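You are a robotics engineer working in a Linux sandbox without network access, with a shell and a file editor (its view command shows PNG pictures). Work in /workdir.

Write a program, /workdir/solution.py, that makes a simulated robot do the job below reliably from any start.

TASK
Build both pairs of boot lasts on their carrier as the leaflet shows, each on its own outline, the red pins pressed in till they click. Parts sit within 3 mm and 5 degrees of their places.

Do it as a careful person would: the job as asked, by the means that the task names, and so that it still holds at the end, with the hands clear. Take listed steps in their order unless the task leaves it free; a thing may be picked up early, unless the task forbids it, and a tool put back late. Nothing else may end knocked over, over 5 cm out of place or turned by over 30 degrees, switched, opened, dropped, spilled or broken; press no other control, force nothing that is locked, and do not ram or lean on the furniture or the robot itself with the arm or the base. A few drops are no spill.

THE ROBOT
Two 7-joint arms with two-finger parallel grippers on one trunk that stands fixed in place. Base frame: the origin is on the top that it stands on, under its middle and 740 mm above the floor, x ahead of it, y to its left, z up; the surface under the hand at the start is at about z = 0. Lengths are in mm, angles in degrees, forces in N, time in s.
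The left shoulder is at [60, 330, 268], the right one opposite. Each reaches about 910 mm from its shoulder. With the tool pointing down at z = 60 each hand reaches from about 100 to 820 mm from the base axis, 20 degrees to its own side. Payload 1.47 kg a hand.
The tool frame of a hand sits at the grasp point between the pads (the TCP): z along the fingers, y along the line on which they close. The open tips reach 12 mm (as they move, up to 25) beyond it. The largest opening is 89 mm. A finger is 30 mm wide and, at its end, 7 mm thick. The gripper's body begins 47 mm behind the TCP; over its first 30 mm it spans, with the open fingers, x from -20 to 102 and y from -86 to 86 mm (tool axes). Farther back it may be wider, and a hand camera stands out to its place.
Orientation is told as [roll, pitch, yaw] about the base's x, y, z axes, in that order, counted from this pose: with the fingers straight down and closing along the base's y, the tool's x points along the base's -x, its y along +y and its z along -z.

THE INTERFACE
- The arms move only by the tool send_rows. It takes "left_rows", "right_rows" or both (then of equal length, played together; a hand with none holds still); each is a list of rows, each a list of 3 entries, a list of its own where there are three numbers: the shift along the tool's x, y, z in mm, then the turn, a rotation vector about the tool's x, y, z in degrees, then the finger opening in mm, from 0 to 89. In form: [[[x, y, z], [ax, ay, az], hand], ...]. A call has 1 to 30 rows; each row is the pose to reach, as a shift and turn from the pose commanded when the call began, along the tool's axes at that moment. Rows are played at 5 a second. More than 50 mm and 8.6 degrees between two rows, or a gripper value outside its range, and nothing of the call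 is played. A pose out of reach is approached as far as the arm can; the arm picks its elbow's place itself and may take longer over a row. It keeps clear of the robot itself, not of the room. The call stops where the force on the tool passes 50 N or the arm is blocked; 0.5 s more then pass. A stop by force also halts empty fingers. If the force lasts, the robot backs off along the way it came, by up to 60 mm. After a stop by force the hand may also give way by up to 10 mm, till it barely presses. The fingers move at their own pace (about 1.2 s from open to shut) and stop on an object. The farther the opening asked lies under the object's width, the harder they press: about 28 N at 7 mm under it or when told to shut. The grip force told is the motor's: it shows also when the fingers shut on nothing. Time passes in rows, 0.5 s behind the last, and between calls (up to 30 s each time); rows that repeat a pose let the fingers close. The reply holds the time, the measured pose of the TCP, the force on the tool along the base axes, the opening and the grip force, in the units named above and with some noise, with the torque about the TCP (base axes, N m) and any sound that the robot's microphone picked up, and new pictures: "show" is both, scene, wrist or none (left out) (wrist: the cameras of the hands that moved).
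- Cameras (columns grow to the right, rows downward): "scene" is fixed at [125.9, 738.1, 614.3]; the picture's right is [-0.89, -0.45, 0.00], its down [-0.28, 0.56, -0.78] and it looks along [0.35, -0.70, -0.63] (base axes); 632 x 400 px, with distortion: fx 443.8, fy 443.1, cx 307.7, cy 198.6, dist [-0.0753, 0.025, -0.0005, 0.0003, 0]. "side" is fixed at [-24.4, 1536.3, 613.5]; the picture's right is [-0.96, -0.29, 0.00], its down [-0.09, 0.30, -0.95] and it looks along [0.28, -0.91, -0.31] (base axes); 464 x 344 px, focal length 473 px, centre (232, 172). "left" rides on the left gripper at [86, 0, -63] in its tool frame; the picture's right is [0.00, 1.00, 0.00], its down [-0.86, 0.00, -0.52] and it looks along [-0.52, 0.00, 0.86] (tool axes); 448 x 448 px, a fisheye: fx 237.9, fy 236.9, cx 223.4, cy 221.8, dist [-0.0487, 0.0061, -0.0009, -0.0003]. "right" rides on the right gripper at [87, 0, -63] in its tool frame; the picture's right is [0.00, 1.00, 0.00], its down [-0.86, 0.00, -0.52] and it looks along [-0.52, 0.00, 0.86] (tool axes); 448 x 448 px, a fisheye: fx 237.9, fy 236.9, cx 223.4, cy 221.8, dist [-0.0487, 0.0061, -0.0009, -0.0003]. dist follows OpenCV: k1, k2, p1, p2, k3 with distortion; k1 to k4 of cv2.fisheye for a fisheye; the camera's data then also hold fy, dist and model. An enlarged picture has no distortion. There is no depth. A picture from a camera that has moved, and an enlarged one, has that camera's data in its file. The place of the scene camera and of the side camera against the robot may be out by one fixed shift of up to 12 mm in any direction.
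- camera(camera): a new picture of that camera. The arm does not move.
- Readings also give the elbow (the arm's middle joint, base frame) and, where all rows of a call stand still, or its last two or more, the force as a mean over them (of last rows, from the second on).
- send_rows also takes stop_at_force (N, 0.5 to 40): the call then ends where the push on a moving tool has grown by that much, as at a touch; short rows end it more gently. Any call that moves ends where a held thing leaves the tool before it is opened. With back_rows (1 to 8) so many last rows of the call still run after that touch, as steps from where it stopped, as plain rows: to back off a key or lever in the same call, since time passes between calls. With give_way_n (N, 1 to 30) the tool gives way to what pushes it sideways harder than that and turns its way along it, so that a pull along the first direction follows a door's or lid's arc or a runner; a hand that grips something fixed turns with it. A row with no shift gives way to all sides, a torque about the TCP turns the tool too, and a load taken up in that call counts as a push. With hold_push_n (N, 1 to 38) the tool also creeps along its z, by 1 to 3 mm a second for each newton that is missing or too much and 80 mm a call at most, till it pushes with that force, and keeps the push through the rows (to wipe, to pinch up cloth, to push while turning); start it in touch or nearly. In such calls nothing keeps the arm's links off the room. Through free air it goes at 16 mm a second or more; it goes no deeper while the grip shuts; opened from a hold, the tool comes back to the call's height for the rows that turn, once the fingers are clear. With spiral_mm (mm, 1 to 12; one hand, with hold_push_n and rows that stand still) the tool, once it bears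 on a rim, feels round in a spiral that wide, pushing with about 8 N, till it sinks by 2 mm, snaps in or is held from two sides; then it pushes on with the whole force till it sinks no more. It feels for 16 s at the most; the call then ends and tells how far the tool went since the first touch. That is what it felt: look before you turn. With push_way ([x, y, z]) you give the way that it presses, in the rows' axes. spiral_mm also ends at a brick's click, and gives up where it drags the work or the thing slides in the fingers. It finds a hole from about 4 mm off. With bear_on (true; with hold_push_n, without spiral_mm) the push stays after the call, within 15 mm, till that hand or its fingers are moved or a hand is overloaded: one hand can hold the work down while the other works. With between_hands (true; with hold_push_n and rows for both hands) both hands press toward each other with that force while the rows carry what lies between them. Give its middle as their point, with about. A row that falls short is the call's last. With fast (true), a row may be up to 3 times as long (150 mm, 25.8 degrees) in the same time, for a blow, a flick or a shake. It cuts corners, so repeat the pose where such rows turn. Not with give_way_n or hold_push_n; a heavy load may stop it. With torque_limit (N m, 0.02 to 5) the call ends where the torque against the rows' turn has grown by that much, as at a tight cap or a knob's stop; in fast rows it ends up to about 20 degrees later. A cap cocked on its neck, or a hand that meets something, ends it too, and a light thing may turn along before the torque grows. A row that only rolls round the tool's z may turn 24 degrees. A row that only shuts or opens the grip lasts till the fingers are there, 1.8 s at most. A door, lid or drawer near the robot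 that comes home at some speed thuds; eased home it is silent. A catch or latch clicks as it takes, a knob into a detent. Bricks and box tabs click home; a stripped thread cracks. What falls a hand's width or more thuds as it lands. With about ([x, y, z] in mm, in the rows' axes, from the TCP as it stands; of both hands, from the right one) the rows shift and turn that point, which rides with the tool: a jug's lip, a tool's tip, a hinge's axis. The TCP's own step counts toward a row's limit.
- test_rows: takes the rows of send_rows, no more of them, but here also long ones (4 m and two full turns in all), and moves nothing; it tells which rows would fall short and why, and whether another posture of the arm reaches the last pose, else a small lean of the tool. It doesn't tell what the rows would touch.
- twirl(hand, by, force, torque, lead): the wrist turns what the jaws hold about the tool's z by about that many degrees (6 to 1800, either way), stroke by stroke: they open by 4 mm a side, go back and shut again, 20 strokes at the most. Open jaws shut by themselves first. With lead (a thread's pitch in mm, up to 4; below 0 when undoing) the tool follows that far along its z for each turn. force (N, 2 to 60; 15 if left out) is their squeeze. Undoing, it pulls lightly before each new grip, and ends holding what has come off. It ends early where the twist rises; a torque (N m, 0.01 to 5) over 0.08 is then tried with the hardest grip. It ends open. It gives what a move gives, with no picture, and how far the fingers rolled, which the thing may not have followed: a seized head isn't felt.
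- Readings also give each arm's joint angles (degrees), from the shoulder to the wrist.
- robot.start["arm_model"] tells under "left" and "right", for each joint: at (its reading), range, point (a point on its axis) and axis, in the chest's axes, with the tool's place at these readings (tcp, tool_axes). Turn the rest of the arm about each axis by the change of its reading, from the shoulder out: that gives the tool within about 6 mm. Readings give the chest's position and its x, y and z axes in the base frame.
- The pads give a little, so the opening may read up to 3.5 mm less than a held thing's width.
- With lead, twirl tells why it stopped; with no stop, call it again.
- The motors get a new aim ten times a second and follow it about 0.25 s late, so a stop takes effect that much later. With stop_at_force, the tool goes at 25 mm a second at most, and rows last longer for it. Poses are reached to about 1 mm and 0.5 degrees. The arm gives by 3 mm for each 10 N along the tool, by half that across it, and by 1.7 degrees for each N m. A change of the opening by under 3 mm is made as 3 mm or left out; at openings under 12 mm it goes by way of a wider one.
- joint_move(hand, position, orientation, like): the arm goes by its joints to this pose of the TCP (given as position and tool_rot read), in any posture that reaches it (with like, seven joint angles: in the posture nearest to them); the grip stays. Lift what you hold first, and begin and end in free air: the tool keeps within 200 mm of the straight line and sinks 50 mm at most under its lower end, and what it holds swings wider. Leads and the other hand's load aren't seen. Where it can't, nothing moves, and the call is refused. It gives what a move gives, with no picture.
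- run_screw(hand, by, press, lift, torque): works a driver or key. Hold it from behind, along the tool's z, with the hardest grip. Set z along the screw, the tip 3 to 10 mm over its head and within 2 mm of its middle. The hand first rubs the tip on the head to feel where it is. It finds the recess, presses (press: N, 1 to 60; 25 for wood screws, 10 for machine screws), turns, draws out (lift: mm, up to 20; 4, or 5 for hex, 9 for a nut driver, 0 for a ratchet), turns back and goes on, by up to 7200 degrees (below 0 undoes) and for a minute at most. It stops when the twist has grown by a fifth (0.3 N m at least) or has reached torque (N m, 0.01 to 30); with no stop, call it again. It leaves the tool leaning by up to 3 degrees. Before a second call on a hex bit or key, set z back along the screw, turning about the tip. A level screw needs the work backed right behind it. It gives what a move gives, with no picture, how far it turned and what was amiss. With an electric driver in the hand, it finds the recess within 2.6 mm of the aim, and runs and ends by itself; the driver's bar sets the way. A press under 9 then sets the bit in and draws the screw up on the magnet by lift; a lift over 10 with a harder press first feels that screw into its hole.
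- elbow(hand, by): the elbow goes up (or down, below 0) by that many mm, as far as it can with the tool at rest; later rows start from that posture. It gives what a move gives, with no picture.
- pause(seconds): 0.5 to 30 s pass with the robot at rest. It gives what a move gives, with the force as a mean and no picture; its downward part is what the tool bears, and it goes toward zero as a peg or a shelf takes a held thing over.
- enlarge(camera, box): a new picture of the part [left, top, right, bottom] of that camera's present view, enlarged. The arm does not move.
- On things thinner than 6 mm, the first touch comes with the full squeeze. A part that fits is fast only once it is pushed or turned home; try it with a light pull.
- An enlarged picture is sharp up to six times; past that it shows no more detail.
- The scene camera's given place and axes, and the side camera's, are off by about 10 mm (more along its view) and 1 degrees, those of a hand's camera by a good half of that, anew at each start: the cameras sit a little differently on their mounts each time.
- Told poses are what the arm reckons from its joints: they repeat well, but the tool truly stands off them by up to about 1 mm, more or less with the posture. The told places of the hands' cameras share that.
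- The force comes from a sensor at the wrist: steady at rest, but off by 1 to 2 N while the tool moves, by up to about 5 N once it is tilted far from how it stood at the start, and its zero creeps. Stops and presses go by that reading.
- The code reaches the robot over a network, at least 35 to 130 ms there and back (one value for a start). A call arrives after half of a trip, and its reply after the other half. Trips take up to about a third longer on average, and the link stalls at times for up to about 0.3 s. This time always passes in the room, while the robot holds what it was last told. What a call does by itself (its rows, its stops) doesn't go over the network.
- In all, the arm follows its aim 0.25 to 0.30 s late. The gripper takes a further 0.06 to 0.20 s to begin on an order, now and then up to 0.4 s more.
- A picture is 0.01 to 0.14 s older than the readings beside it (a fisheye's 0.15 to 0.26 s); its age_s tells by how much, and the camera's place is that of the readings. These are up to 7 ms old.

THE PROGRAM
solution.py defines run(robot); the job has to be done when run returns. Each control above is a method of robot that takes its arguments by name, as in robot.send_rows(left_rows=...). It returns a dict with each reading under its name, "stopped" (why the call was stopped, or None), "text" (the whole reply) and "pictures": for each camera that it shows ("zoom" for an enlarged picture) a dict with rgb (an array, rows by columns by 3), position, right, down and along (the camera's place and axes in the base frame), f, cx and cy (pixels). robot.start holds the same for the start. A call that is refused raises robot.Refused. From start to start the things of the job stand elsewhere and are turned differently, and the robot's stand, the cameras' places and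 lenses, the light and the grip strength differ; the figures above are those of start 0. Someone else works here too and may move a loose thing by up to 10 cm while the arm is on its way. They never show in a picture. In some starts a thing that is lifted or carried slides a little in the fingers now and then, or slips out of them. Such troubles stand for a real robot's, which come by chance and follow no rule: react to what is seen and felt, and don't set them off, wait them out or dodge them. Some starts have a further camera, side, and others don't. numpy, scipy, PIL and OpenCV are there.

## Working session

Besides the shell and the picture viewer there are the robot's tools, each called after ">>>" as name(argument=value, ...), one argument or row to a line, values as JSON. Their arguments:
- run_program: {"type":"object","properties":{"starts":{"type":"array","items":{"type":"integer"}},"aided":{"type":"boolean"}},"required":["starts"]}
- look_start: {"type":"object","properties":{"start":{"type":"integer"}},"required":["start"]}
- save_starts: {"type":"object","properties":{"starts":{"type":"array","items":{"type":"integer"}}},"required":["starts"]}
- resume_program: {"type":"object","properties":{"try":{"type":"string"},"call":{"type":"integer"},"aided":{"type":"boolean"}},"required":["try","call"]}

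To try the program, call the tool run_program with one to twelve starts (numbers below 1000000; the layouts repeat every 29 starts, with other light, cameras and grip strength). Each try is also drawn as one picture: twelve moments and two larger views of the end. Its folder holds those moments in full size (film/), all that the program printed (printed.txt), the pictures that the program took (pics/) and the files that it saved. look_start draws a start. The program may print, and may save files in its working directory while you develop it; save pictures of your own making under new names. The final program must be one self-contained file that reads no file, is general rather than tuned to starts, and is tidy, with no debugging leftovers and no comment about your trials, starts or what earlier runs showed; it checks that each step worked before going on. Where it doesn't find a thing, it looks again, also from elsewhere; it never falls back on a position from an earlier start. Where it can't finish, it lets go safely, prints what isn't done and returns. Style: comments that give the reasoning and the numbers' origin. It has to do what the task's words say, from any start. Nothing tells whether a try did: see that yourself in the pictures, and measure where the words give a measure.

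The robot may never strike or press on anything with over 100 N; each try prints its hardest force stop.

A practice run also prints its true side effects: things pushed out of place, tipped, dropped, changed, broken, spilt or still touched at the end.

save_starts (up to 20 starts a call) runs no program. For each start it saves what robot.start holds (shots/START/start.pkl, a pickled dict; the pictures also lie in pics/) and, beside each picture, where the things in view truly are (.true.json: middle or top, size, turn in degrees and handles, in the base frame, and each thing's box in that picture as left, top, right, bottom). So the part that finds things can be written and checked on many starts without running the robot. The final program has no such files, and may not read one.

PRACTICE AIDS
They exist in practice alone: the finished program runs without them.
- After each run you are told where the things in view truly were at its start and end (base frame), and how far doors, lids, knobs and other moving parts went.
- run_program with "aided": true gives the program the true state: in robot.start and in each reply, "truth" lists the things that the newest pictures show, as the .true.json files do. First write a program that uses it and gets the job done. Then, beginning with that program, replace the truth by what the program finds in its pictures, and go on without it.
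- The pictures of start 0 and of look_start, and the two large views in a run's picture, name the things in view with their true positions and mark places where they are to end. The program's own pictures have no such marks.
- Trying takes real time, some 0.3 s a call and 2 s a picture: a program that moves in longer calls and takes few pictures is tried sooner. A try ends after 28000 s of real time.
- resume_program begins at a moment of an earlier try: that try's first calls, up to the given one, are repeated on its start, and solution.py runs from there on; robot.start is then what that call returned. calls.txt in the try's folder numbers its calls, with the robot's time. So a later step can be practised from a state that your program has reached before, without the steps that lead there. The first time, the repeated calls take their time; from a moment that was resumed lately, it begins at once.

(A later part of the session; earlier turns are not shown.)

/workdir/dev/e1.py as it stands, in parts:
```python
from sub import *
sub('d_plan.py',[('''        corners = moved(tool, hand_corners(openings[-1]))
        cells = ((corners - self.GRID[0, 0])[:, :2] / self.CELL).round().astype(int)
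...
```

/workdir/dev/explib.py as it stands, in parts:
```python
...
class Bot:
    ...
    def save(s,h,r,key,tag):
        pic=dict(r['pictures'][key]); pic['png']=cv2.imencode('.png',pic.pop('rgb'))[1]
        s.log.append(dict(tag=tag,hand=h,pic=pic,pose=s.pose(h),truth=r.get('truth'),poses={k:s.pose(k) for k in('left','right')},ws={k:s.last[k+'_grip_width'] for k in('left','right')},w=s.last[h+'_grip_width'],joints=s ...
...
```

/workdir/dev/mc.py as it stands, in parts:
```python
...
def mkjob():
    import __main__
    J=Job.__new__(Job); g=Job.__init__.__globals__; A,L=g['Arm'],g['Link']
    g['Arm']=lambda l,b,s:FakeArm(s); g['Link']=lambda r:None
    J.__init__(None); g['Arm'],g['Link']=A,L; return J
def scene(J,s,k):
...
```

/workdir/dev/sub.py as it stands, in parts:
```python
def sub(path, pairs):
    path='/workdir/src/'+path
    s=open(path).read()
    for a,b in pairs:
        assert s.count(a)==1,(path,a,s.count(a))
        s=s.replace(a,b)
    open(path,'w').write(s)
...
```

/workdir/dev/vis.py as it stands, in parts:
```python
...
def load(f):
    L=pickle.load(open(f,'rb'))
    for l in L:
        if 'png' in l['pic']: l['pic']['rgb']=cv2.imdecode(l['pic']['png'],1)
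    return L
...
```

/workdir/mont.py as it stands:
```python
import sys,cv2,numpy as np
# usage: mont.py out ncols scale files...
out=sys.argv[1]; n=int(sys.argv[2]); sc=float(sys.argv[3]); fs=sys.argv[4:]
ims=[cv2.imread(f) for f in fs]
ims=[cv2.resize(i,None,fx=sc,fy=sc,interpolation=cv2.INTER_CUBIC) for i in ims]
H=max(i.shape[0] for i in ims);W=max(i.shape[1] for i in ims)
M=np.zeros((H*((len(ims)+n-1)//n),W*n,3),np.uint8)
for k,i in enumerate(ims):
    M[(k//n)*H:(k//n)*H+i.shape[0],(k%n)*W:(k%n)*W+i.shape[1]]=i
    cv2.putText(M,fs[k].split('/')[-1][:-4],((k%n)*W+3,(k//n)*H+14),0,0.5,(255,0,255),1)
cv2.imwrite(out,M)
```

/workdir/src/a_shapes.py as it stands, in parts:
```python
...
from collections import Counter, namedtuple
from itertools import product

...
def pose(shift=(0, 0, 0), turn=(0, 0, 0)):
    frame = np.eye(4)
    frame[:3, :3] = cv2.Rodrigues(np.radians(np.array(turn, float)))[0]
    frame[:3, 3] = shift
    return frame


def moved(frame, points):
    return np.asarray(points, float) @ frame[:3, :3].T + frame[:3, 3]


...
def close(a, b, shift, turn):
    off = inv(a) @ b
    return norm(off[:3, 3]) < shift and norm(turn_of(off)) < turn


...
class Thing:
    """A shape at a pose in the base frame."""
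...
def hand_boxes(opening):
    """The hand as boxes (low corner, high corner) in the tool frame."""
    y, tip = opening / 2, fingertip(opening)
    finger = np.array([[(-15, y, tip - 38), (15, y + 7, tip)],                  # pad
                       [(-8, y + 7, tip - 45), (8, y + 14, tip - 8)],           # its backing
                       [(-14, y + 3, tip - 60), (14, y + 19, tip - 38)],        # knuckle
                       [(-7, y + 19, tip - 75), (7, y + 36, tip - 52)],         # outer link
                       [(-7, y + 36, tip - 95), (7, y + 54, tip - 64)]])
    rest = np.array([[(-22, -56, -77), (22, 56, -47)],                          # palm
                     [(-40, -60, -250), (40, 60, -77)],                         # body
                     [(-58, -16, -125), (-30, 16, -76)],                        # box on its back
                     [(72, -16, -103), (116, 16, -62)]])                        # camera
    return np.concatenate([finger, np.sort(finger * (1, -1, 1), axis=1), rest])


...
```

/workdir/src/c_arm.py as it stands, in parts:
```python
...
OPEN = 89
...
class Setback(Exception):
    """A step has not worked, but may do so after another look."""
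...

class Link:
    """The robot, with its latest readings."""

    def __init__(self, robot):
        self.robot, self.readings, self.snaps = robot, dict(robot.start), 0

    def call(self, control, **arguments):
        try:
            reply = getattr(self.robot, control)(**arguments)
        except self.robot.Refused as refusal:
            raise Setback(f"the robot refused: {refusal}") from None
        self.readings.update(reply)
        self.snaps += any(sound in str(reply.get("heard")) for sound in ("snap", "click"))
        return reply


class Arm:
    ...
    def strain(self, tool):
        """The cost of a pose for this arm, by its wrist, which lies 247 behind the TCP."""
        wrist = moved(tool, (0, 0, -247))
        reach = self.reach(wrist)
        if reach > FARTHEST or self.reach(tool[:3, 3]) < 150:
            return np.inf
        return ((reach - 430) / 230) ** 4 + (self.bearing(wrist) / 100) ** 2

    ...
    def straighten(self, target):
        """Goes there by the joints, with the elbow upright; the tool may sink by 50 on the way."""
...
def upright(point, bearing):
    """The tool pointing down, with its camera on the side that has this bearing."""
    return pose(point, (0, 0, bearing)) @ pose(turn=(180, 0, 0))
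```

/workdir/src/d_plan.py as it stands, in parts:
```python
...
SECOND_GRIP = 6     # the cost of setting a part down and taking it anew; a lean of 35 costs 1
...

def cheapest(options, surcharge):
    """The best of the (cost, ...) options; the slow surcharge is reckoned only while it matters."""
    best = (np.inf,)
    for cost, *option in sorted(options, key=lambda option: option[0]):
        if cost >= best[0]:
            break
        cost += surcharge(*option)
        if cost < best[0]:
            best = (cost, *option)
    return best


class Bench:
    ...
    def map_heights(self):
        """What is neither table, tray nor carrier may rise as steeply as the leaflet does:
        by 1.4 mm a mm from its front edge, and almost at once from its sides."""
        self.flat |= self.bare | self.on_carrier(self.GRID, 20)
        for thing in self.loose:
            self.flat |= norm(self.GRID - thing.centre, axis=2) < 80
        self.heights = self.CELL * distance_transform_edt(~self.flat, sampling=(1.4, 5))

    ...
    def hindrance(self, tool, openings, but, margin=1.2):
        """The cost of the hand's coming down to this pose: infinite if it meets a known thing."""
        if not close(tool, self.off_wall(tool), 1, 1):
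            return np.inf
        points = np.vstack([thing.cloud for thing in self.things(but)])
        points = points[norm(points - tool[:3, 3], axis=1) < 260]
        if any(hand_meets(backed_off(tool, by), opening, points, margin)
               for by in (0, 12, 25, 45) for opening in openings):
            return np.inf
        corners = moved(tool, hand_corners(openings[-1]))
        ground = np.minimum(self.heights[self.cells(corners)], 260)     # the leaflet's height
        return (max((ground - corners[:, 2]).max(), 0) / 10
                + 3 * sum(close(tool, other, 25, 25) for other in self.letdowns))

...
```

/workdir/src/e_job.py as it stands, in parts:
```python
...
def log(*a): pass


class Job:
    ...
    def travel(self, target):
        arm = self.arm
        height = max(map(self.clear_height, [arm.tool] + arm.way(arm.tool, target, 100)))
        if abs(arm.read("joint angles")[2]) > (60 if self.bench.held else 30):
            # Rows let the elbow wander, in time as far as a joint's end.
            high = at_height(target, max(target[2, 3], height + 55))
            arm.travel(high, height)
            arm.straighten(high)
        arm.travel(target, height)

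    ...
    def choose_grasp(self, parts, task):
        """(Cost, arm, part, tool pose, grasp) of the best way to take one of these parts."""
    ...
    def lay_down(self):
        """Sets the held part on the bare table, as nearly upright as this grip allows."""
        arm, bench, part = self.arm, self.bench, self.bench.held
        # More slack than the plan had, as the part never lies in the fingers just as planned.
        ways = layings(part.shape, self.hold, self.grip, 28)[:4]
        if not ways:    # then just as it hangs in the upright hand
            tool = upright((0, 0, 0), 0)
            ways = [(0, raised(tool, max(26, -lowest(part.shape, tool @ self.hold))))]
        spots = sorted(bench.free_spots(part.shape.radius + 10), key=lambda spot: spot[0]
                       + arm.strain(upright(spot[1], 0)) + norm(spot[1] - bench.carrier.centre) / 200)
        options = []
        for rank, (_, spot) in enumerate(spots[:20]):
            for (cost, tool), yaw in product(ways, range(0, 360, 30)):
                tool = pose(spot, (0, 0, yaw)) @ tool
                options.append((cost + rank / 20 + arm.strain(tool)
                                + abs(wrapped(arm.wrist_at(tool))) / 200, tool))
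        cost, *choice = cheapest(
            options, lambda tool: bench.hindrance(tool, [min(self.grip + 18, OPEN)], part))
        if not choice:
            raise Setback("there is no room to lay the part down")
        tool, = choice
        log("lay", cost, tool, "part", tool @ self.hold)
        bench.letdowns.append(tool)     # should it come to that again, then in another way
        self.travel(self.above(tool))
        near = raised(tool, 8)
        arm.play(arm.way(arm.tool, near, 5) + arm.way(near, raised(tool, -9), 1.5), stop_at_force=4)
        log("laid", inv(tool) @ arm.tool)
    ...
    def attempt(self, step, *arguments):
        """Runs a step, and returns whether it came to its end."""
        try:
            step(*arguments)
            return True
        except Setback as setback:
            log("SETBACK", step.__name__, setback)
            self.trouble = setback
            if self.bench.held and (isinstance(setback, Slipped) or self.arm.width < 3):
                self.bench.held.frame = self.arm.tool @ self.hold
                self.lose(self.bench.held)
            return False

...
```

```bash
cd /workdir && cat src/b_vision.py; cat dev/debug.py; cat sm.sh; cat dev/sub.py; cat /tmp/q.py
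```

```text
# ---------------------------------------------------------------- pictures

# Hue, its spread (OpenCV's 0..180) and least saturation, with the colour cast taken out.
HUES = {"yellow": (25, 8, 85), "blue": (108, 10, 80), "red": (0, 7, 85), "green": (68, 20, 35)}


class View:
    """A hand camera's picture, with the poses of camera and tool when it was taken."""

    def __init__(self, picture, tool, mount, opening, balance=1):
        self.rgb = np.ascontiguousarray(picture["rgb"] * balance, np.uint8)
        self.tool, self.frame, self.opening = tool, tool @ mount, opening
        self.eye = self.frame[:3, 3]
        self.focal = np.array([picture["f"], picture.get("fy", picture["f"])])
        self.middle = np.array([picture["cx"], picture["cy"]]) - 0.5    # to pixel indices
        self.fisheye = np.array(picture["dist"]) if picture.get("model") == "fisheye" else None
        self.size = np.array(self.rgb.shape[1::-1])
        self.hsv = cv2.cvtColor(cv2.GaussianBlur(self.rgb, (0, 0), 0.8), cv2.COLOR_RGB2HSV)
        self.blurs, self.masks = {}, {}

    def project(self, points):
        local = (np.asarray(points) - self.eye) @ self.frame[:3, :3]
        if self.fisheye is None:
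            return self.middle + self.focal * local[..., :2] / np.maximum(local[..., 2:], 1)
        angle = np.arctan2(norm(local[..., :2], axis=-1), local[..., 2])
        bent = angle * np.polyval(np.r_[self.fisheye[::-1], 1], np.minimum(angle, 1.4) ** 2)
        return self.middle + self.focal * unit(local[..., :2]) * bent[..., None]

    def on_level(self, pixel, z):
        """The point at height z that shows at this pixel (far off if the ray does not fall)."""
        flat = (np.asarray(pixel, float) - self.middle) / self.focal
        if self.fisheye is not None:
            flat = cv2.fisheye.undistortPoints(flat[None, None], np.eye(3), self.fisheye)[0, 0]
        ray = self.frame[:3, :3] @ np.r_[flat, 1]
        return self.eye + ray * (z - self.eye[2]) / min(ray[2], -1e-3)

    def scale(self, point):
        """Pixels per mm at that point."""
        return self.focal[0] / max((point - self.eye) @ self.frame[:3, 2], 1)

    def contains(self, pixels):
        return ((pixels > 2) & (pixels < self.size - 3)).all(-1)

    def mask(self, colour):
        if colour not in self.masks:
            middle, spread, least = HUES[colour]
            hue, saturation, value = np.moveaxis(self.hsv.astype(int), -1, 0)
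            self.masks[colour] = ((abs((hue - middle + 90) % 180 - 90) <= spread)
                                  & (saturation > least) & (value > 30)
                                  & (saturation * value > 60 * least)).astype(np.uint8)
        return self.masks[colour]

    def blurred(self, sigma):
        sigma = round(sigma * 2) / 2 + 0.2
        if sigma not in self.blurs:
            self.blurs[sigma] = cv2.GaussianBlur(self.rgb.astype(np.float32), (0, 0), sigma)
        return self.blurs[sigma]

    def shows(self, points, others, margin=0.5):
        """Which points are in the picture and hidden neither by the hand nor by other things."""
        clear = self.contains(self.project(points))
        to_tool = inv(self.tool)
        eye = moved(to_tool, self.eye)
        rays = moved(to_tool, points) - eye + 1e-9
        for low, high in hand_boxes(self.opening)[:-1]:
            a, b = (low - 0.7 - eye) / rays, (high + 0.7 - eye) / rays
            enter, leave = np.minimum(a, b).max(1), np.maximum(a, b).min(1)
            clear &= ~((enter < leave) & (enter < 1) & (leave > 0))
        for other in others:
            clear[clear] = ~other.hides(points[clear], self.eye, margin)
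        return clear

    def patch(self, points, convex=True):
        """Mask of the area that these points span."""
        ring = np.clip(self.project(points), -5000, 5000).round().astype(np.int32)
        return cv2.fillPoly(np.zeros(self.rgb.shape[:2], np.uint8),
                            [cv2.convexHull(ring) if convex else ring], 1)

    def nearest_edges(self, pixels, normals, reach, colour):
        """Offset along each normal to the likeliest edge within reach, and a weight for it."""
        step = max(0.5, reach / 8)
        offsets = np.arange(-reach - 2 * step, reach + 2.1 * step, step)
        line = pixels[:, None] + offsets[:, None] * normals[:, None]
        aside = 2 * step * normals[:, None, ::-1] * (-1, 1)
        image = self.blurred(step)
        profile = sum(sample(image, line + k * aside) for k in (-1, 0, 1)) / 3
        slope = norm(profile[:, 2:] - profile[:, :-2], axis=2)
        before, here, after = slope[:, :-2], slope[:, 1:-1], slope[:, 2:]
        offsets = offsets[2:-2]
        merit = np.sqrt(here) * ((here >= before) & (here > after) & (here > 2.5))
        if colour:      # a part's edge has the part's colour on at least one side
            mask = self.mask(colour)
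            merit *= (sample(mask, line[:, 2:-2] + (2 + step) * normals[:, None])
                      | sample(mask, line[:, 2:-2] - (2 + step) * normals[:, None]))
        merit *= np.exp(-(offsets / reach) ** 2)
        best = np.arange(len(pixels)), merit.argmax(1)
        a, b, c = before[best], here[best], after[best]
        found = merit[best] > 0
        offset = offsets[best[1]] + step / 2 * (a - c) / np.minimum(a - 2 * b + c, -1e-6)
        return np.where(found, offset, 0), found * np.clip((b - 2) / 6, 0, 1)


def sample(image, pixels):
    return cv2.remap(image, np.clip(pixels, -9, 9999).astype(np.float32), None, cv2.INTER_LINEAR)


def visible_edges(view, shape, frame, others):
    points, ways = shape.contour(moved(inv(frame), view.eye))
    # The print right beside a part is easily mistaken for that part's own edge.
    clear = view.shows(moved(frame, points), others, 2.5 if shape.kind == "carrier" else 0.5)
    # Within 25 mm of the palm there is too little light for a part to show its colour.
    clear &= moved(inv(view.tool) @ frame, points)[:, 2] > -22
    points, ways = points[clear], ways[clear]
    # One point in 4 pixels, or edges that are seen end-on would outweigh the others.
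    _, spaced = np.unique(view.project(moved(frame, points)) // 4 @ (1, 1000), return_index=True)
    return points[spaced], ways[spaced]


def fit(view, shape, guess, spread, search, others=()):
    """Draws the shape's edges onto the picture's, from `search` mm off (Gauss-Newton).

    spread: how far the guess may be out, along and about the base axes.
    Returns the pose and the share of the edges in view that were then found in place.
    """
    frame = guess
    scale = view.scale(moved(frame, shape.centre))
    if shape.kind == "carrier":
        scale = view.scale(view.on_level(view.size / 2, CARRIER_Z))
    colour = None if shape.kind == "pin" else shape.colour
    stiffness = 1 / np.array(spread, float) ** 2
    finest = max(2.5, 0.6 * scale)
    reaches = np.r_[np.geomspace(max(search * scale, finest), finest, 9), finest, finest]
    for count, reach in enumerate(reaches):
        if count % 4 == 0:
            points, ways = visible_edges(view, shape, frame, others)
            if len(points) < 25:
                return guess, 0.0
        world, centre = moved(frame, points), moved(frame, shape.centre)
        pixels = view.project(world)
        normals = unit(view.project(moved(frame, points + 0.01 * ways)) - pixels)[:, ::-1] * (1, -1)
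        offset, strength = view.nearest_edges(pixels, normals, reach, colour)
        slide = np.column_stack([((view.project(world + 0.01 * axis) - pixels) * normals).sum(1)
                                 for axis in np.eye(3)]) / 0.01
        jacobian = np.c_[slide, np.radians(np.cross(world - centre, slide))]
        # Neighbouring points err together, so all of them count as some 50 readings.
        weight = strength / (1 + (3 * offset / reach) ** 2) * 50 / len(points) / (reach / 5) ** 2
        astray = np.r_[centre - moved(guess, shape.centre), turn_of(frame @ inv(guess))]
        step = np.linalg.solve(jacobian.T @ (jacobian * weight[:, None]) + np.diag(stiffness),
                               jacobian.T @ (offset * weight) - stiffness * astray)
        frame = pose(step[:3]) @ turned_about(centre, step[3:]) @ frame
    return frame, float(np.mean((strength > 0.15) & (abs(offset) < 0.55 * finest)))


def find_carrier(view, shape):
    """Rough pose of the carrier, by matching its print to a plan of the table, or None."""
    cell, half = 4, 50
    x, y = np.meshgrid(np.arange(-100, 900, cell), np.arange(-800, 800, cell))
    pixels = view.project(np.dstack([x, y, np.full(x.shape, CARRIER_Z)]))
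    plan = sample(np.dstack([view.mask("yellow"), view.mask("blue"),
                             view.hsv[..., 1] > 60]).astype(np.float32), pixels)
    best, best_score = None, 0.45
    for yaw in range(0, 360, 4):
        turn = pose(turn=(0, 0, yaw))
        layers = {name: np.zeros((2 * half + 1,) * 2, np.float32)
                  for name in ("yellow", "blue", "plate")}
        for name, ring in shape.outlines + [("plate", shape.border)]:
            corners = (moved(turn, ring)[:, :2] / cell + half).round().astype(np.int32)
            cv2.fillPoly(layers[name], [corners], 1)
        printed = layers["yellow"] + layers["blue"]
        template = np.dstack([layers["yellow"], layers["blue"], (printed - layers["plate"]) / 2])
        _, score, _, (column, row) = cv2.minMaxLoc(cv2.matchTemplate(plan, template, cv2.TM_CCORR))
        if score / printed.sum() > best_score:
            best_score = score / printed.sum()
            best = pose((x[0, column + half], y[row + half, 0], CARRIER_Z)) @ turn
    return best


def calibrated(mount, sightings, shape):
    """The camera's true mount and the carrier's pose, from (tool pose, carrier in camera) pairs."""
    first = sightings[0][0] @ mount @ sightings[0][1]
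    level = pose((*first[:2, 3], CARRIER_Z), (0, 0, heading(first)))
    marks = shape.edge_points[::12]

    def unpack(v):
        return mount @ pose(v[:3], v[3:6]), level @ pose(v[6:9], v[9:])

    def misfit(v):
        camera, carrier = unpack(v)
        rays = [unit(moved(inv(tool @ camera) @ carrier, marks)) - unit(moved(seen, marks))
                for tool, seen in sightings]
        # Rays count in units of 3 mrad; the carrier lies flat on the table.
        return np.r_[np.ravel(rays) / 0.003, v / (8, 8, 8, 1, 1, 1, 50, 50, 0.5, 0.2, 0.2, 10)]

    result = least_squares(misfit, np.zeros(12))
    return *unpack(result.x), np.sqrt(np.mean(result.fun[:-12] ** 2))


# Which way is up, in a part's frame, in each pose in which it can rest on a flat top (the
# stable faces of its convex hull).
RESTS = {
    "heel piece": [(0, 0, 1), (0.09, 0.99, -0.08), (0.09, -0.99, -0.08), (-1, 0, 0), (1, 0, 0),
                   (0, 0, -1)],
    "forepart": [(0, 0, 1), (0, 0.95, -0.3), (0, -0.95, -0.3), (-0.2, 0, -0.98), (0.17, 0, -0.99)],
    "instep block": [(0, 0, 1), (-0.66, 0, -0.75), (0.07, 0.97, -0.2), (0.07, -0.97, -0.2),
                     (1, 0, 0), (0.85, 0.5, 0), (0.85, -0.5, 0)],
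    "pin": [(0, 0, 1), (0.99, 0, 0.13), (0, 0, -1)]}
ALL_WAYS = [up for up in np.mgrid[-2:3, -2:3, -2:3].reshape(3, -1).T if abs(up).max() == 2]
GOOD_FIT = 0.65     # a right pose finds some 0.9 of its edges, a wrong one under 0.5
SHADED_FIT = 0.5    # between the fingers, fewer of them show


def righted(up):
    """The least turn that makes this direction point upward."""
    axis = unit(np.cross(up, (0, 0, 1)) + (1e-6, 0, 0))
    return pose(turn=axis * np.degrees(np.arccos(unit(np.array(up, float))[2])))


def evidence(view, colour, things):
    """Map of the picture: 1 for colour that no known thing explains, 0 where one does, else -1."""
    explained = np.zeros(view.rgb.shape[:2], np.uint8)
    for thing in things:
        if thing.shape.kind == "carrier":
            peg = np.mgrid[-10:11:20, -4:5:8, 0:17:16].reshape(3, -1).T + (PEG_X, 0, 0)
            areas = [area for seat, (hue, ring) in zip(thing.shape.seats, thing.shape.outlines)
                     for area in (ring, moved(seat, peg)) if hue == colour]
        else:
            areas = [thing.shape.painted] * (thing.shape.colour == colour)
        for area in areas:
            grown = area + 3 * unit(area - area.mean(0))
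            explained |= view.patch(moved(thing.frame, grown))
    explained = cv2.dilate(explained, np.ones((3, 3)))
    return np.where(view.mask(colour), 1.0 - explained, -1.0).astype(np.float32)


def patches(view, colour, things):
    """Places of the unexplained patches of that colour that could be parts, by their size."""
    least, most = (50, 700) if colour == "red" else (250, 16000)        # mm2
    _, _, stats, middles = cv2.connectedComponentsWithStats(
        (evidence(view, colour, things) > 0).astype(np.uint8))
    spots = [view.on_level(middle, 35) for middle in middles[1:]]
    return [spot for spot, area in zip(spots, stats[1:, cv2.CC_STAT_AREA])
            if least < area * (norm(spot - view.eye) / view.focal[0]) ** 2 < most]


def coloured(view, thing, others):
    """The share of the thing that shows its colour, or None if it is mostly out of sight."""
    points = moved(thing.frame, thing.shape.painted)
    points += 0.25 * (points.mean(0) - points)
    clear = view.shows(points, others)
    if clear.mean() < 0.3:
        return None
    return float(sample(view.mask(thing.shape.colour), view.project(points[clear])[None]).mean())


def recognise(view, spot, shapes, things, askew):
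    """The part, of these shapes, that best explains the coloured patch at the spot, or None.

    Outlines of its possible poses are matched to the patch, and the best are fitted to the
    edges. With askew it may lean on or lie on top of other things.
    """
    small = shapes[0].kind == "pin"
    shrink = max(view.scale(spot) * (0.7 if small else 1.5), 1)
    score_map = cv2.resize(evidence(view, shapes[0].colour, things), None, fx=1 / shrink,
                           fy=1 / shrink, interpolation=cv2.INTER_AREA)
    pixel = view.project(spot)

    def matches(shape, up, floor):
        rest = righted(up) @ pose(-shape.painted.mean(0))
        height = floor - moved(rest, shape.corners)[:, 2].min()
        place = view.on_level(pixel, height)
        for yaw in range(0, 360, 360 if small and up[0] == 0 else 15):
            frame = pose(place, (0, 0, yaw)) @ rest
            ring = view.project(moved(frame, shape.painted)) / shrink
            corner = ring.min(0)
            stencil = cv2.fillConvexPoly(
                np.zeros(np.ceil(ring.max(0) - corner + 1).astype(int)[::-1], np.float32),
                cv2.convexHull((ring - corner).round().astype(np.int32)), 1)
            _, score, _, found = cv2.minMaxLoc(cv2.filter2D(
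                score_map, -1, stencil, anchor=(0, 0), borderType=cv2.BORDER_CONSTANT))
            shift = view.on_level(pixel + (found - corner) * shrink, height) - place
            yield score, shape, pose(shift) @ frame

    def best(guesses, count):
        guesses = sorted(guesses, key=lambda guess: -guess[0])
        return [guess for guess in guesses[:count] if guess[0] > 0.75 * guesses[0][0]]

    guesses = []
    for shape in shapes:
        ups = [up for up in ALL_WAYS if not small or up[1] == 0 <= up[0]]
        for up in ups if askew else RESTS[shape.kind]:
            for floor in (8, 45) if askew else (TRAY_Z,):
                guesses += best(matches(shape, up, floor), 24 if small else 4)
    found, found_share = None, GOOD_FIT
    spread = (15, 15, 15, 12, 12, 15) if askew else (8, 8, 5, 5, 5, 15)
    for _, shape, frame in best(guesses, 90 if askew else 26):
        frame, share = fit(view, shape, frame, spread, 3 if small else 6, things)
        if 0.35 < share < 0.85:     # perhaps half way there
            frame, share = fit(view, shape, frame, spread, 3 if small else 6, things)
        if share > found_share:
            found, found_share = Thing(shape, frame), share
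    return found




# ======== dev only
import time as _time, traceback as _tb
np.set_printoptions(precision=1,suppress=True,linewidth=200)
_L=dict(f=None,n=0,t=0,pic=0,inrec=False)
def _fmt(a):
    if isinstance(a,np.ndarray) and a.shape==(4,4): return f"{a[:3,3]}r{Rotation.from_matrix(a[:3,:3]).as_euler('xyz',degrees=True)}"
    if isinstance(a,float): return f"{a:.2f}"
    return str(a)
def log(*a): _L['f'].write(f"{_L['n']:3d} {_L['t']:6.1f} "+' '.join(map(_fmt,a))+'\n'); _L['f'].flush()
_call=Link.call
def _c(self,control,**kw):
    _L['n']+=1; r=_call(self,control,**kw); _L['t']=self.readings['time_s']
    if r.get('stopped'): log('   STOP',r['stopped'][:90])
    if control=='send_rows':
        h='left' if 'left_rows' in kw else 'right'
        if len(kw[h+'_rows'])>12 and 'stop_at_force' not in kw: log('   J',h,r[h+'_joint angles'],r[h+'_position'],r[h+'_tool_rot'])
    for line in r['text'].split('\n'):
        if control not in('enlarge','camera') and not line.startswith(('left_','right_','chest','time_s','stopped in','left joints allow','right joints allow','every row','stops so far')): log('   TEXT',line[:400])
    if 0:
      for line in r['text'].split('\n'):
        if any(w in line.lower() for w in('sound','click','thud','heard','crack')): log('   SOUND',line[:200],[k for k in r if 'sound' in k])
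    return r
Link.call=_c
def _save(view,shape,frame,others,tag):
    im=view.rgb.copy()
    if shape is not None:
        p,w=visible_edges(view,shape,frame,others)
        for u in view.project(moved(frame,p)): cv2.circle(im,tuple((u*16).round().astype(int).tolist()),12,(255,0,255),-1,cv2.LINE_AA,4)
    _L['pic']+=1; cv2.imwrite(f"o{_L['n']:03d}_{_L['pic']}_{tag}.jpg",im[:,:,::-1],[1,80])
_fit=fit
def fit(view,shape,guess,spread,search,others=()):
    f,s=_fit(view,shape,guess,spread,search,others)
    view.nf=getattr(view,'nf',0)+1
    if not _L['inrec'] and (view.nf==1 or s>view.top+.05):
        view.top=s
        log('   fit',shape.name,f"{s:.2f}",inv(guess)@f); _save(view,shape,f,others,f"{shape.kind[:4]}_{s:.2f}")
    return f,s
_rec=recognise
def recognise(view,spot,shapes,things,askew):
    _L['inrec']=True
    try: t=_rec(view,spot,shapes,things,askew)
    finally: _L['inrec']=False
    _save(view,t and t.shape,t and t.frame,things,'rec')
    if _L['t']>100 and not askew: _dump(view,things,spot=spot,shapes=[s.name for s in shapes])
    return t
def _dump(view,things,**kw):
    import pickle
    d={k:v for k,v in view.__dict__.items() if k not in('rgb','hsv','blurs','masks')}
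    pickle.dump(dict(view=d,png=cv2.imencode('.png',view.rgb)[1],things=[(getattr(t.shape,'name','holder'),t.frame) for t in things],**kw),open(f"v{_L['n']:03d}.pkl",'wb'))
_run=run
def run(robot):
    _L.update(f=open('log.txt','w'),n=0,t=0,pic=0); t=_time.time()
    try: _run(robot)
    except Exception: log(_tb.format_exc()); print('EXC',_tb.format_exc().split('\n')[-2])
    print('real',round(_time.time()-t),'calls',_L['n'],'sim',_L['t'])
# ---- state dumps, resumption, injected drops
import pickle as _pk, zlib as _zl, base64 as _b64
_DROP={}; _STATE=None; _ROWS=(3,8); _STOP=None; _SEED=0
_build=Job.build
def _b(self,kind,seat):
    B=self.bench; T=lambda t:(getattr(t.shape,'name',''),t.frame)
    if _STOP and _STOP(kind,seat): raise KeyboardInterrupt
    _pk.dump(dict(mounts=[a.mount for a in self.arms],bal=[a.balance for a in self.arms],arm=self.arms.index(self.arm),car=B.carrier.frame,loose=[T(t) for t in B.loose],hold=[t.frame for t in B.holders],
      built={k:T(t) for k,t in B.built.items()},bare=B.bare,flat=B.flat,wall=B.wall,seen={s.name:p for s,p in self.last_seen.items()},snaps=self.link.snaps),open(f"s{_L['n']}.pkl",'wb'))
    _L['task']=kind,seat
    return _build(self,kind,seat)
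_b.__name__='build'; Job.build=_b
_work=Job.work
def _w(self):
    _L['rng']=np.random.default_rng(int(abs(self.link.readings['left_position'][0])*10)+_SEED); _L['drops']=Counter()
    if _STATE:
        d=_pk.loads(_zl.decompress(_b64.b64decode(_STATE))); B=self.bench; S={s.name:s for s in self.parts.values()}
        for a,m,b in zip(self.arms,d['mounts'],d['bal']): a.mount=m; a.balance=b
        self.arm=self.arms[d['arm']]; B.carrier.frame=d['car']; B.loose=[Thing(S[n],f) for n,f in d['loose']]; B.holders=[Thing(Holder(),f) for f in d['hold']]
        B.built={k:Thing(S[n],f) for k,(n,f) in d['built'].items()}; B.bare,B.flat,B.wall=d['bare'],d['flat'],d['wall']; B.map_heights()
        self.last_seen={S[n]:p for n,p in d['seen'].items()}; self.link.snaps=d['snaps']
        self.take_stock=lambda:True
    try: _work(self)
    except KeyboardInterrupt: pass
Job.work=_w
_close=Job.close_on
def _co(self,part,grasp):
    _close(self,part,grasp); task=_L['task']; arm=self.arm
    if _L['drops'][task]<_DROP.get(task[0],0):
        _L['drops'][task]+=1; k=int(_L['rng'].integers(*_ROWS)); up=self.above(arm.tool)
        to=pose(np.r_[(self.home(*task)-up)[:2,3],0])@up
        fr=(arm.way(arm.tool,up,30)+arm.way(up,to,34)+[to]*9)[:k+2]; rows=arm.rows(fr)
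        for r in list(rows.values())[0][k-2:]: r[2]=min(self.grip+14,89)
        self.link.call('send_rows',**rows); log('INJECT',k); raise Slipped('injected')
Job.close_on=_co
#!/bin/sh
# short summary of runs
for d in "$@"; do echo "== $d"; grep "SETBACK\|INJECT\| lay \|Traceback\|Error\|passed its limit\|blocked\|nudge\|=====.* [2-9]$\|=====.* 1[0-9]$" $d/log.txt | cut -c1-150; echo "snaps $(grep -c 'heard: .*snap' $d/log.txt) in $(grep -c ' in \[' $d/log.txt) sunk $(grep -c ' sunk ' $d/log.txt)"; done
def sub(path, pairs):
    path='/workdir/src/'+path
    s=open(path).read()
    for a,b in pairs:
        assert s.count(a)==1,(path,a,s.count(a))
        s=s.replace(a,b)
    open(path,'w').write(s)
def between(path,a,b,new):
    path='/workdir/src/'+path
    s=open(path).read(); i=s.index(a); j=s.index(b,i) if b else len(s)
    open(path,'w').write(s[:i]+new+s[j:])
import sys; sys.path.insert(0,'/workdir/dev')
from mc import *
def state(d,n):
    f=max((int(re.findall(r's(\d+).pkl',f)[0]),f) for f in glob.glob(d+'/s[0-9]*.pkl') if int(re.findall(r's(\d+).pkl',f)[0])<=n)[1]
    return pickle.load(open(f,'rb'))
def job(d):
    self=mkjob(); B=self.bench; S={s.name:s for s in self.parts.values()}
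    self.arm=self.arms[d['arm']]; B.carrier.frame=d['car']; B.loose=[Thing(S[n],f) for n,f in d['loose']]; B.holders=[Thing(Holder(),f) for f in d['hold']]
    B.built={k:Thing(S[n],f) for k,(n,f) in d['built'].items()}; B.bare,B.flat,B.wall=d['bare'],d['flat'],d['wall']; B.map_heights(); return self
if __name__=='__main__':
  for s,n,a in((2,878,1),(2,886,1),(2,931,1),(2,939,1),(2,947,1),(3,613,0),(3,621,0),(3,654,0),(5,244,1)):
    d=f'/workdir/runs/039_start{s}'; fs=glob.glob(f'{d}/pics/{n:03d}_*.json')
    if not fs: print(s,n,'none'); continue
    c=json.load(open(fs[0])); S=state(d,n+1); t=told(c)@inv(S['mounts'][S['arm']]); print(s,n,S['arm'],desc(t),[(nm,moved(f,(0,0,39.5))) for nm,f in S['loose'] if nm=='red pin'])
```

```bash
cd /workdir && cp -r src /tmp/src_before_AE && cat dev/mc.py dev/lib.py | head -120; cat dev/t6.py; nproc
```

```text
# planner coverage for parts dropped among neighbours
from lib import *
import json,collections
class FakeArm(Arm):
    def __init__(s,side): s.side=side; s.sign=1 if side=='left' else -1; s.shoulder=np.array([60,330*s.sign])
def mkjob():
    import __main__
    J=Job.__new__(Job); g=Job.__init__.__globals__; A,L=g['Arm'],g['Link']
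    g['Arm']=lambda l,b,s:FakeArm(s); g['Link']=lambda r:None
    J.__init__(None); g['Arm'],g['Link']=A,L; return J
def scene(J,s,k):
    T={}
    for f in glob.glob(f'../shots/{s}/pics/*.true.json'):
        for t in json.load(open(f))['things']: T[(t['name'],tuple(t['centre']))]=t
    B=J.bench=Bench(); byname={sh.name:sh for sh in J.parts.values()}; byname['red lock pin']=byname['red pin']
    for t in T.values():
        if 'carrier' in t['name']: B.carrier.frame=pose((*t['centre'][:2],12),(0,0,t['yaw']))
        else:
            sh=byname[t['name']]; f=pose(t['centre'],(0,0,t['yaw']))@pose(-sh.centre); f=raised(f,5-lowest(sh,f))
            B.loose.append(Thing(sh,f))
    p=min((t for t in B.loose if t.shape.kind=='pin'),key=lambda t:t.centre[1]); B.loose.append(Thing(p.shape,p.frame@pose((0,-90,0))))
    B.holders=[Thing(Holder(),t.frame) for t in B.loose if t.shape.kind=='pin']
    tasks=list(J.parts)
    for task in tasks[:k+1]:
        c=[t for t in B.loose if t.shape is J.parts[task]]; part=c[rng.integers(len(c))]; B.loose.remove(part)
        if task!=tasks[k]: part.frame=J.home(*task); B.built[task]=part
    return tasks[k],part
def drop(J,task,part,where):
    B=J.bench; sh=part.shape; c0=part.centre
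    for _ in range(300):
        R=RESTS[sh.kind]; ups=R[1:2] if sh.kind=='pin' else R[:1]*4+R
        up=ups[rng.integers(len(ups))]
        p=c0+rng.normal(0,35,3) if where=='tray' else moved(J.home(*task),sh.centre)+rng.normal(0,50,3)
        on=B.on_carrier(p,0)
        if on!=(where!='tray'): continue
        f=pose(p,(0,0,rng.uniform(0,360)))@righted(up)@pose(-sh.centre); f=raised(f,(12 if on else 5)-lowest(sh,f))
        t=Thing(sh,f)
        if not any(o.shape.solid(moved(inv(o.frame),t.cloud),0).any() or sh.solid(moved(inv(f),o.cloud),.5).any() for o in B.things()): return t,up
if __name__=='__main__':
    rng=np.random.default_rng(int(sys.argv[1])); J=mkjob(); S=collections.Counter(); bad=[]
    for i in range(int(sys.argv[2])):
        s,k=int(rng.integers(29)),int(rng.integers(16)); task,part=scene(J,s,k); where=('tray','carrier')[i%2]
        part,up=drop(J,task,part,where); J.bench.loose.append(part); t=time.time()
        c=J.choose_grasp([part],task); ok=len(c)>1
        for _n in range(3):
            if ok: break
            p=J.choose_push(part)
            if not p: break
            part.frame=pose(p[2]*.9)@part.frame; ok=len(J.choose_grasp([part],task))>1; print("  nudged",task,where,ok,f"{time.time()-t:.0f}s")
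        S[task[0],where,ok]+=1
        if not ok: print(s,task,where,up,desc(part.frame),f'{time.time()-t:.0f}s',flush=True); bad.append((task,where,[(getattr(t.shape,'name','holder'),t.frame) for t in J.bench.things()],list(J.bench.built)))
    print(sorted(S.items())); pickle.dump(bad,open(f'/tmp/bad{sys.argv[1]}.pkl','wb'))
# loads the program's pieces for offline tests
import sys,glob,pickle,time,re
sys.path.insert(0,'/workdir/dev')
for _f in sorted(glob.glob('/workdir/src/*.py')): exec(compile(open(_f).read(),_f,'exec'))
from vis import load,mont
np.set_printoptions(precision=2,suppress=True,linewidth=170)
def told(c):
    M=np.eye(4); U,_,W=np.linalg.svd(np.array([c['right'],c['down'],c['along']]).T); M[:3,:3]=U@W; M[:3,3]=c['position']; return M
def oldview(l,D):
    tool=np.eye(4); tool[:3,3],tool[:3,:3]=l['pose']
    v=View(l['pic'],tool,inv(tool)@told(l['pic'])@D,l['w']); v.tag=l['tag']; return v
def overlay(v,things,others=(),sc=1,im=None,col=(255,0,255)):
    if im is None: im=cv2.resize(v.rgb,None,fx=sc,fy=sc,interpolation=cv2.INTER_CUBIC)
    for t in things:
        p,w=visible_edges(v,t.shape,t.frame,[o for o in list(things)+list(others) if o is not t])
        for u in (v.project(moved(t.frame,p))+.5)*sc-.5: cv2.circle(im,tuple((u*16).round().astype(int).tolist()),12,col,-1,cv2.LINE_AA,4)
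    return im
SH={c:[Piece('heel piece',c),Piece('instep block',c),Piece('forepart',c,'left'),Piece('forepart',c,'right')] for c in('yellow','blue')}; SH['red']=[Pin()]
CAR=Carrier()
def desc(f): return f"{f[:3,3]} yaw {heading(f):.1f} tilt {tilt(f):.1f}"
from lib import *
for sh in SH['yellow'][:3]+SH['blue'][:3]+SH['red']:
    G=grasps_on(sh)
    for up in RESTS[sh.kind]:
        f=righted(up)@pose(-sh.centre); f=raised(f,5-lowest(sh,f))
        best=(np.inf,)
        for fr in alike(sh,f):
          for g in G:
            t=fr@inv(g.hold)
            if lean(t)<STEEPEST and abs(t[2,1])<.7 and headroom(t,g.width,5+2*(sh.kind!="pin"))>0:
                c=g.cost+lean_cost(t)+4*t[2,1]**2
                if c>best[0]: continue
                w=[(a,lean(b),(b@g.hold)[2,:3]) for a,b in layings(sh,g.hold,g.width,18)]
                if lean(inv(g.hold))<46: w.append((lean_cost(inv(g.hold)),lean(inv(g.hold)),'direct'))
                for a,l,u in w:
                    if c+a<best[0]: best=(round(c+a,1),round(lean(t)),round(l),u,round(g.width))
        print(sh.name,up,best)
2
```

```bash
cd /workdir/dev && cat > nom.py <<'E'
# nominal plans over layouts: cost of the best grasp for each task
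import mc
from mc import *
mc.rng=np.random.default_rng(0); J=mkjob(); out=[]
for s in range(0,29,2):
    row=[]
    for k in range(16):
        task,part=scene(J,s,k); J.bench.loose.append(part)
        c=J.choose_grasp([p for p in J.bench.loose if p.shape is part.shape],task); row.append(c[0])
    out.append(row)
np.save(sys.argv[1],out); print(np.array(out).max(0))
E
(time python3 nom.py /tmp/nom_a.npy) 2>&1 | tail -5 &
sleep 8
python3 - <<'E'
from sub import *
sub('a_shapes.py',[
("""                       [(-7, y + 36, tip - 95), (7, y + 54, tip - 64)]])""",
 """                       [(-11, y + 36, tip - 95), (11, 0.8 * y + 59, tip - 0.4 * y - 56)]])"""),
("""[(-40, -60, -250), (40, 60, -77)],                         # body""","""[(-40, -60, -300), (40, 60, -77)],                         # body and wrist"""),
("from itertools import product","from contextlib import suppress\nfrom itertools import product"),
])
sub('b_vision.py',[('(0, 0, 1), (0.99, 0, 0.13), (0, 0, -1)','(0, 0, 1), (1, 0, 0), (0, 0, -1)')])
sub('c_arm.py',[('''class Link:''','''class Refusal(Setback):
    """The robot has turned a call down, and nothing has moved."""


class Link:'''),('raise Setback(f"the robot refused','raise Refusal(f"the robot refused')])
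sub('d_plan.py',[('by 1.4 mm a mm from','by 2 mm a mm from'),('sampling=(1.4, 5)','sampling=(2, 5)'),
('''+ 3 * sum(close(tool, other, 25, 25) for other in self.letdowns))''','''+ 3 * sum(close(tool, other, 25, 25) for other in self.letdowns) ** 2)'''),
('''def cheapest(''','''def next_grip(part):
    """Roughly the tool pose that takes a lying part further: leaning toward the part's top."""
    top = part.frame[:3, 2]
    tool = upright((0, 0, 20), np.degrees(np.arctan2(-top[1], -top[0])))
    return pose(part.centre, 50 * np.cross((0, 0, 1), top)) @ tool


def cheapest(''')])
sub('e_job.py',[('''            arm.straighten(high)
''','''            with suppress(Refusal):
                arm.straighten(high)
'''),
('''        """Sets the held part on the bare table, as nearly upright as this grip allows."""
''','''        """Sets the held part on the bare table, as nearly upright as this grip allows."""
        def surcharge(tool):
            later = next_grip(Thing(part.shape, tool @ self.hold))
            now, then = (bench.hindrance(frame, [min(self.grip + 18, OPEN)], part)
                         for frame in (tool, later))
            return now + min(then + min(either.strain(later) for either in self.arms), SECOND_GRIP)

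'''),
('''        cost, *choice = cheapest(
            options, lambda tool: bench.hindrance(tool, [min(self.grip + 18, OPEN)], part))
''','''        cost, *choice = cheapest(options, surcharge)
''')])
E
(time python3 nom.py /tmp/nom_b.npy) 2>&1 | tail -5; wait; python3 -c "
import numpy as np; a,b=np.load('/tmp/nom_a.npy'),np.load('/tmp/nom_b.npy'); np.set_printoptions(precision=1,suppress=True,linewidth=170); print((b-a).max(0),(b-a).min(0))"
```

```text
[50.66 50.5  50.58 50.81 51.93 51.37 51.86 51.18 50.97 50.9  50.67 50.79 50.57 50.53 50.72 50.81]

real	1m18.643s
user	1m15.507s
sys	0m2.661s
[50.66 50.5  50.58 50.81 51.93 51.37 51.86 51.18 50.97 50.9  50.67 50.79 50.57 50.53 50.72 50.81]

real	1m22.376s
user	1m16.975s
sys	0m4.673s
[0. 0. 0. 0. 0. 0. 0. 0. 0. 0. 0. 0. 0. 0. 0. 0.] [0. 0. 0. 0. 0. 0. 0. 0. 0. 0. 0. 0. 0. 0. 0. 0.]
```

```bash
cd /workdir/dev && python3 - <<'E'
from sub import *
sub('d_plan.py',[
('''        return (max((ground - corners[:, 2]).max(), 0) / 10
                + 3 * sum(close(tool, other, 25, 25) for other in self.letdowns) ** 2)''',
'''        failures = sum(close(tool, other, 25, 25) for other in self.letdowns)
        return max((ground - corners[:, 2]).max(), 0) / 10 + (0, 3, 12, np.inf)[min(failures, 3)]''')])
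sub('e_job.py',[('''        except Setback as setback:
            log("SETBACK"''','''        except (Setback, ValueError, cv2.error) as setback:     # the last two: a useless picture
            log("SETBACK"''')])
E
cd ..; ./sm.sh runs/039_start5 | head -40; ls runs/039_start5/v*.pkl | head -30 | tr '\n' ' '; for s in 2 3 1 5; do grep "===== ('pin', 0).* 1$" runs/039_start$s/log.txt; done; for d in runs/038_start*; do echo $d $(grep "===== ('pin', 0).* 1$" $d/log.txt); done
```

```text
== runs/039_start5
 70  110.6 INJECT 7
 70  110.6 SETBACK build injected
 70  110.6 ===== ('heel piece', 0) yellow heel piece 2
 96  154.9 nudge left [351.2 346.   39.4]r[180.   0. -15.] [33.8 -9.1  0. ]
103  182.2 SETBACK build the fingers cannot get at the part
103  182.2 ===== ('heel piece', 1) yellow heel piece 2
116  207.6 INJECT 6
116  207.6 SETBACK build injected
116  207.6 ===== ('heel piece', 1) yellow heel piece 3
130  236.5 lay 14.11 [ 198.5 -115.3   40.9]r[ 179.5  -68.9 -119.5] part [ 168.9 -112.6   11. ]r[ -6.9   0.  150. ]
135  254.3 ===== ('heel piece', 1) yellow heel piece 4
179  344.9 INJECT 9
179  344.9 SETBACK build injected
179  344.9 ===== ('heel piece', 2) blue heel piece 2
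218  416.1 INJECT 9
218  416.1 SETBACK build injected
218  416.1 ===== ('heel piece', 3) blue heel piece 2
226  421.7 nudge right [ 439.9 -270.7   58.3]r[180.   0. -90.] [ -0. -35.   0.]
232  445.7 SETBACK build the fingers cannot get at the part
232  445.7 ===== ('heel piece', 3) blue heel piece 3
245  473.3 SETBACK build the fingers did not get round the part
245  473.3 ===== ('heel piece', 3) blue heel piece 4
252  484.4 SETBACK build the fingers did not get round the part
252  484.4 ===== ('heel piece', 3) blue heel piece 5
259  495.5 SETBACK build the fingers did not get round the part
259  495.5 ===== ('heel piece', 3) blue heel piece 6
266  506.7 SETBACK build the fingers did not get round the part
266  506.7 ===== ('heel piece', 3) blue heel piece 7
273  517.9 SETBACK build the fingers did not get round the part
273  517.9 ===== ('heel piece', 3) blue heel piece 8
283  538.6 lay 24.46 [194.7  -3.6  40.9]r[-175.2    2.2   66.2] part [178.3  36.   23.1]r[-94.6  -5.2 155.6]
287  555.0 ===== ('heel piece', 3) blue heel piece 9
297  576.9 SETBACK hover the robot refused: it found no way there; nothing moved
304  591.5 SETBACK build the part is not where it was
304  591.5 ===== ('heel piece', 3) blue heel piece 10
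318  619.6 lay 9.99 [198.7 -55.3  33.7]r[-178.5  -62.  -120.6] part [166.3 -51.1   1.3]r[ -6.9   0.  150. ]
322  634.8 ===== ('heel piece', 3) blue heel piece 11
360  708.9 INJECT 8
360  708.9 SETBACK build injected
runs/039_start5/v075.pkl runs/039_start5/v108.pkl runs/039_start5/v122.pkl runs/039_start5/v144.pkl runs/039_start5/v145.pkl runs/039_start5/v184.pkl runs/039_start5/v185.pkl runs/039_start5/v186.pkl runs/039_start5/v187.pkl runs/039_start5/v188.pkl runs/039_start5/v189.pkl runs/039_start5/v223.pkl runs/039_start5/v224.pkl runs/039_start5/v225.pkl runs/039_start5/v226.pkl runs/039_start5/v237.pkl runs/039_start5/v238.pkl runs/039_start5/v292.pkl runs/039_start5/v293.pkl runs/039_start5/v309.pkl runs/039_start5/v330.pkl runs/039_start5/v365.pkl runs/039_start5/v366.pkl runs/039_start5/v400.pkl runs/039_start5/v401.pkl runs/039_start5/v402.pkl runs/039_start5/v440.pkl runs/039_start5/v481.pkl runs/039_start5/v523.pkl runs/039_start5/v524.pkl 668 1271.6 ===== ('pin', 0) red pin 1
538  985.9 ===== ('pin', 0) red pin 1
711 1354.8 ===== ('pin', 0) red pin 1
725 1440.2 ===== ('pin', 0) red pin 1
runs/038_start1006 310 590.4 ===== ('pin', 0) red pin 1
runs/038_start1301 319 642.7 ===== ('pin', 0) red pin 1
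runs/038_start1500 320 587.1 ===== ('pin', 0) red pin 1
runs/038_start1564 337 626.8 ===== ('pin', 0) red pin 1
runs/038_start492 317 615.4 ===== ('pin', 0) red pin 1
runs/038_start809 317 596.9 ===== ('pin', 0) red pin 1
runs/038_start921 301 581.2 ===== ('pin', 0) red pin 1
runs/038_start980 310 573.2 ===== ('pin', 0) red pin 1
```

```bash
cd /workdir; ls runs/039_start5/o2[3-8]* | tr '\n' ' '; python3 mont.py /tmp/m.png 3 0.9 $(ls runs/039_start5/o2[4-7]*heel* | head -6)
```

```text
runs/039_start5/o236_84_carr_0.93.jpg runs/039_start5/o237_85_rec.jpg runs/039_start5/o237_86_rec.jpg runs/039_start5/o238_87_rec.jpg runs/039_start5/o241_88_heel_0.76.jpg runs/039_start5/o244_89_heel_0.88.jpg runs/039_start5/o248_90_heel_0.80.jpg runs/039_start5/o251_91_heel_0.89.jpg runs/039_start5/o255_92_heel_0.80.jpg runs/039_start5/o258_93_heel_0.88.jpg runs/039_start5/o262_94_heel_0.81.jpg runs/039_start5/o265_95_heel_0.90.jpg runs/039_start5/o269_96_heel_0.78.jpg runs/039_start5/o272_97_heel_0.89.jpg runs/039_start5/o277_98_heel_0.93.jpg runs/039_start5/o280_99_heel_0.91.jpg runs/039_start5/o283_100_heel_0.97.jpg 
```

View /tmp/m.png

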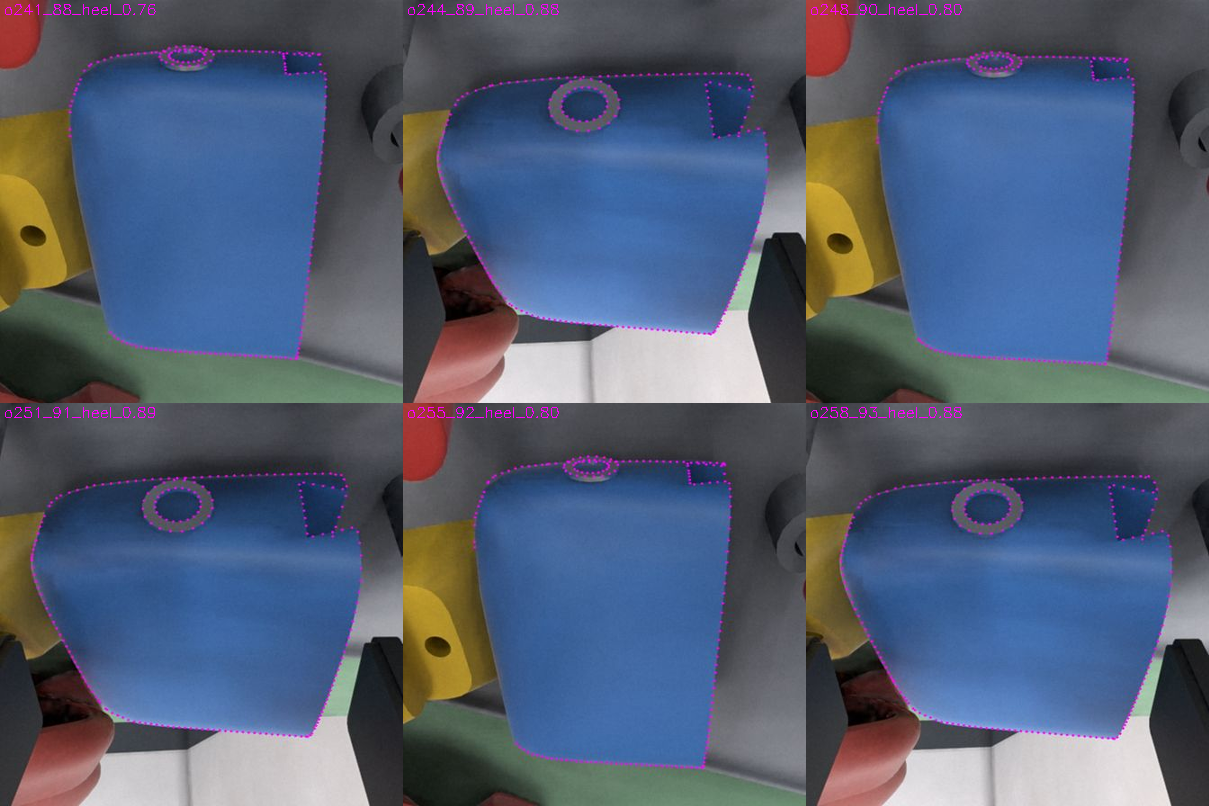

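```bash
cd /workdir; python3 mont.py /tmp/m.png 3 0.9 $(ls runs/039_start5/o29[2-9]* runs/039_start5/o30[0-9]* | grep -v carr | head -6)
```

```text
(no output)
```

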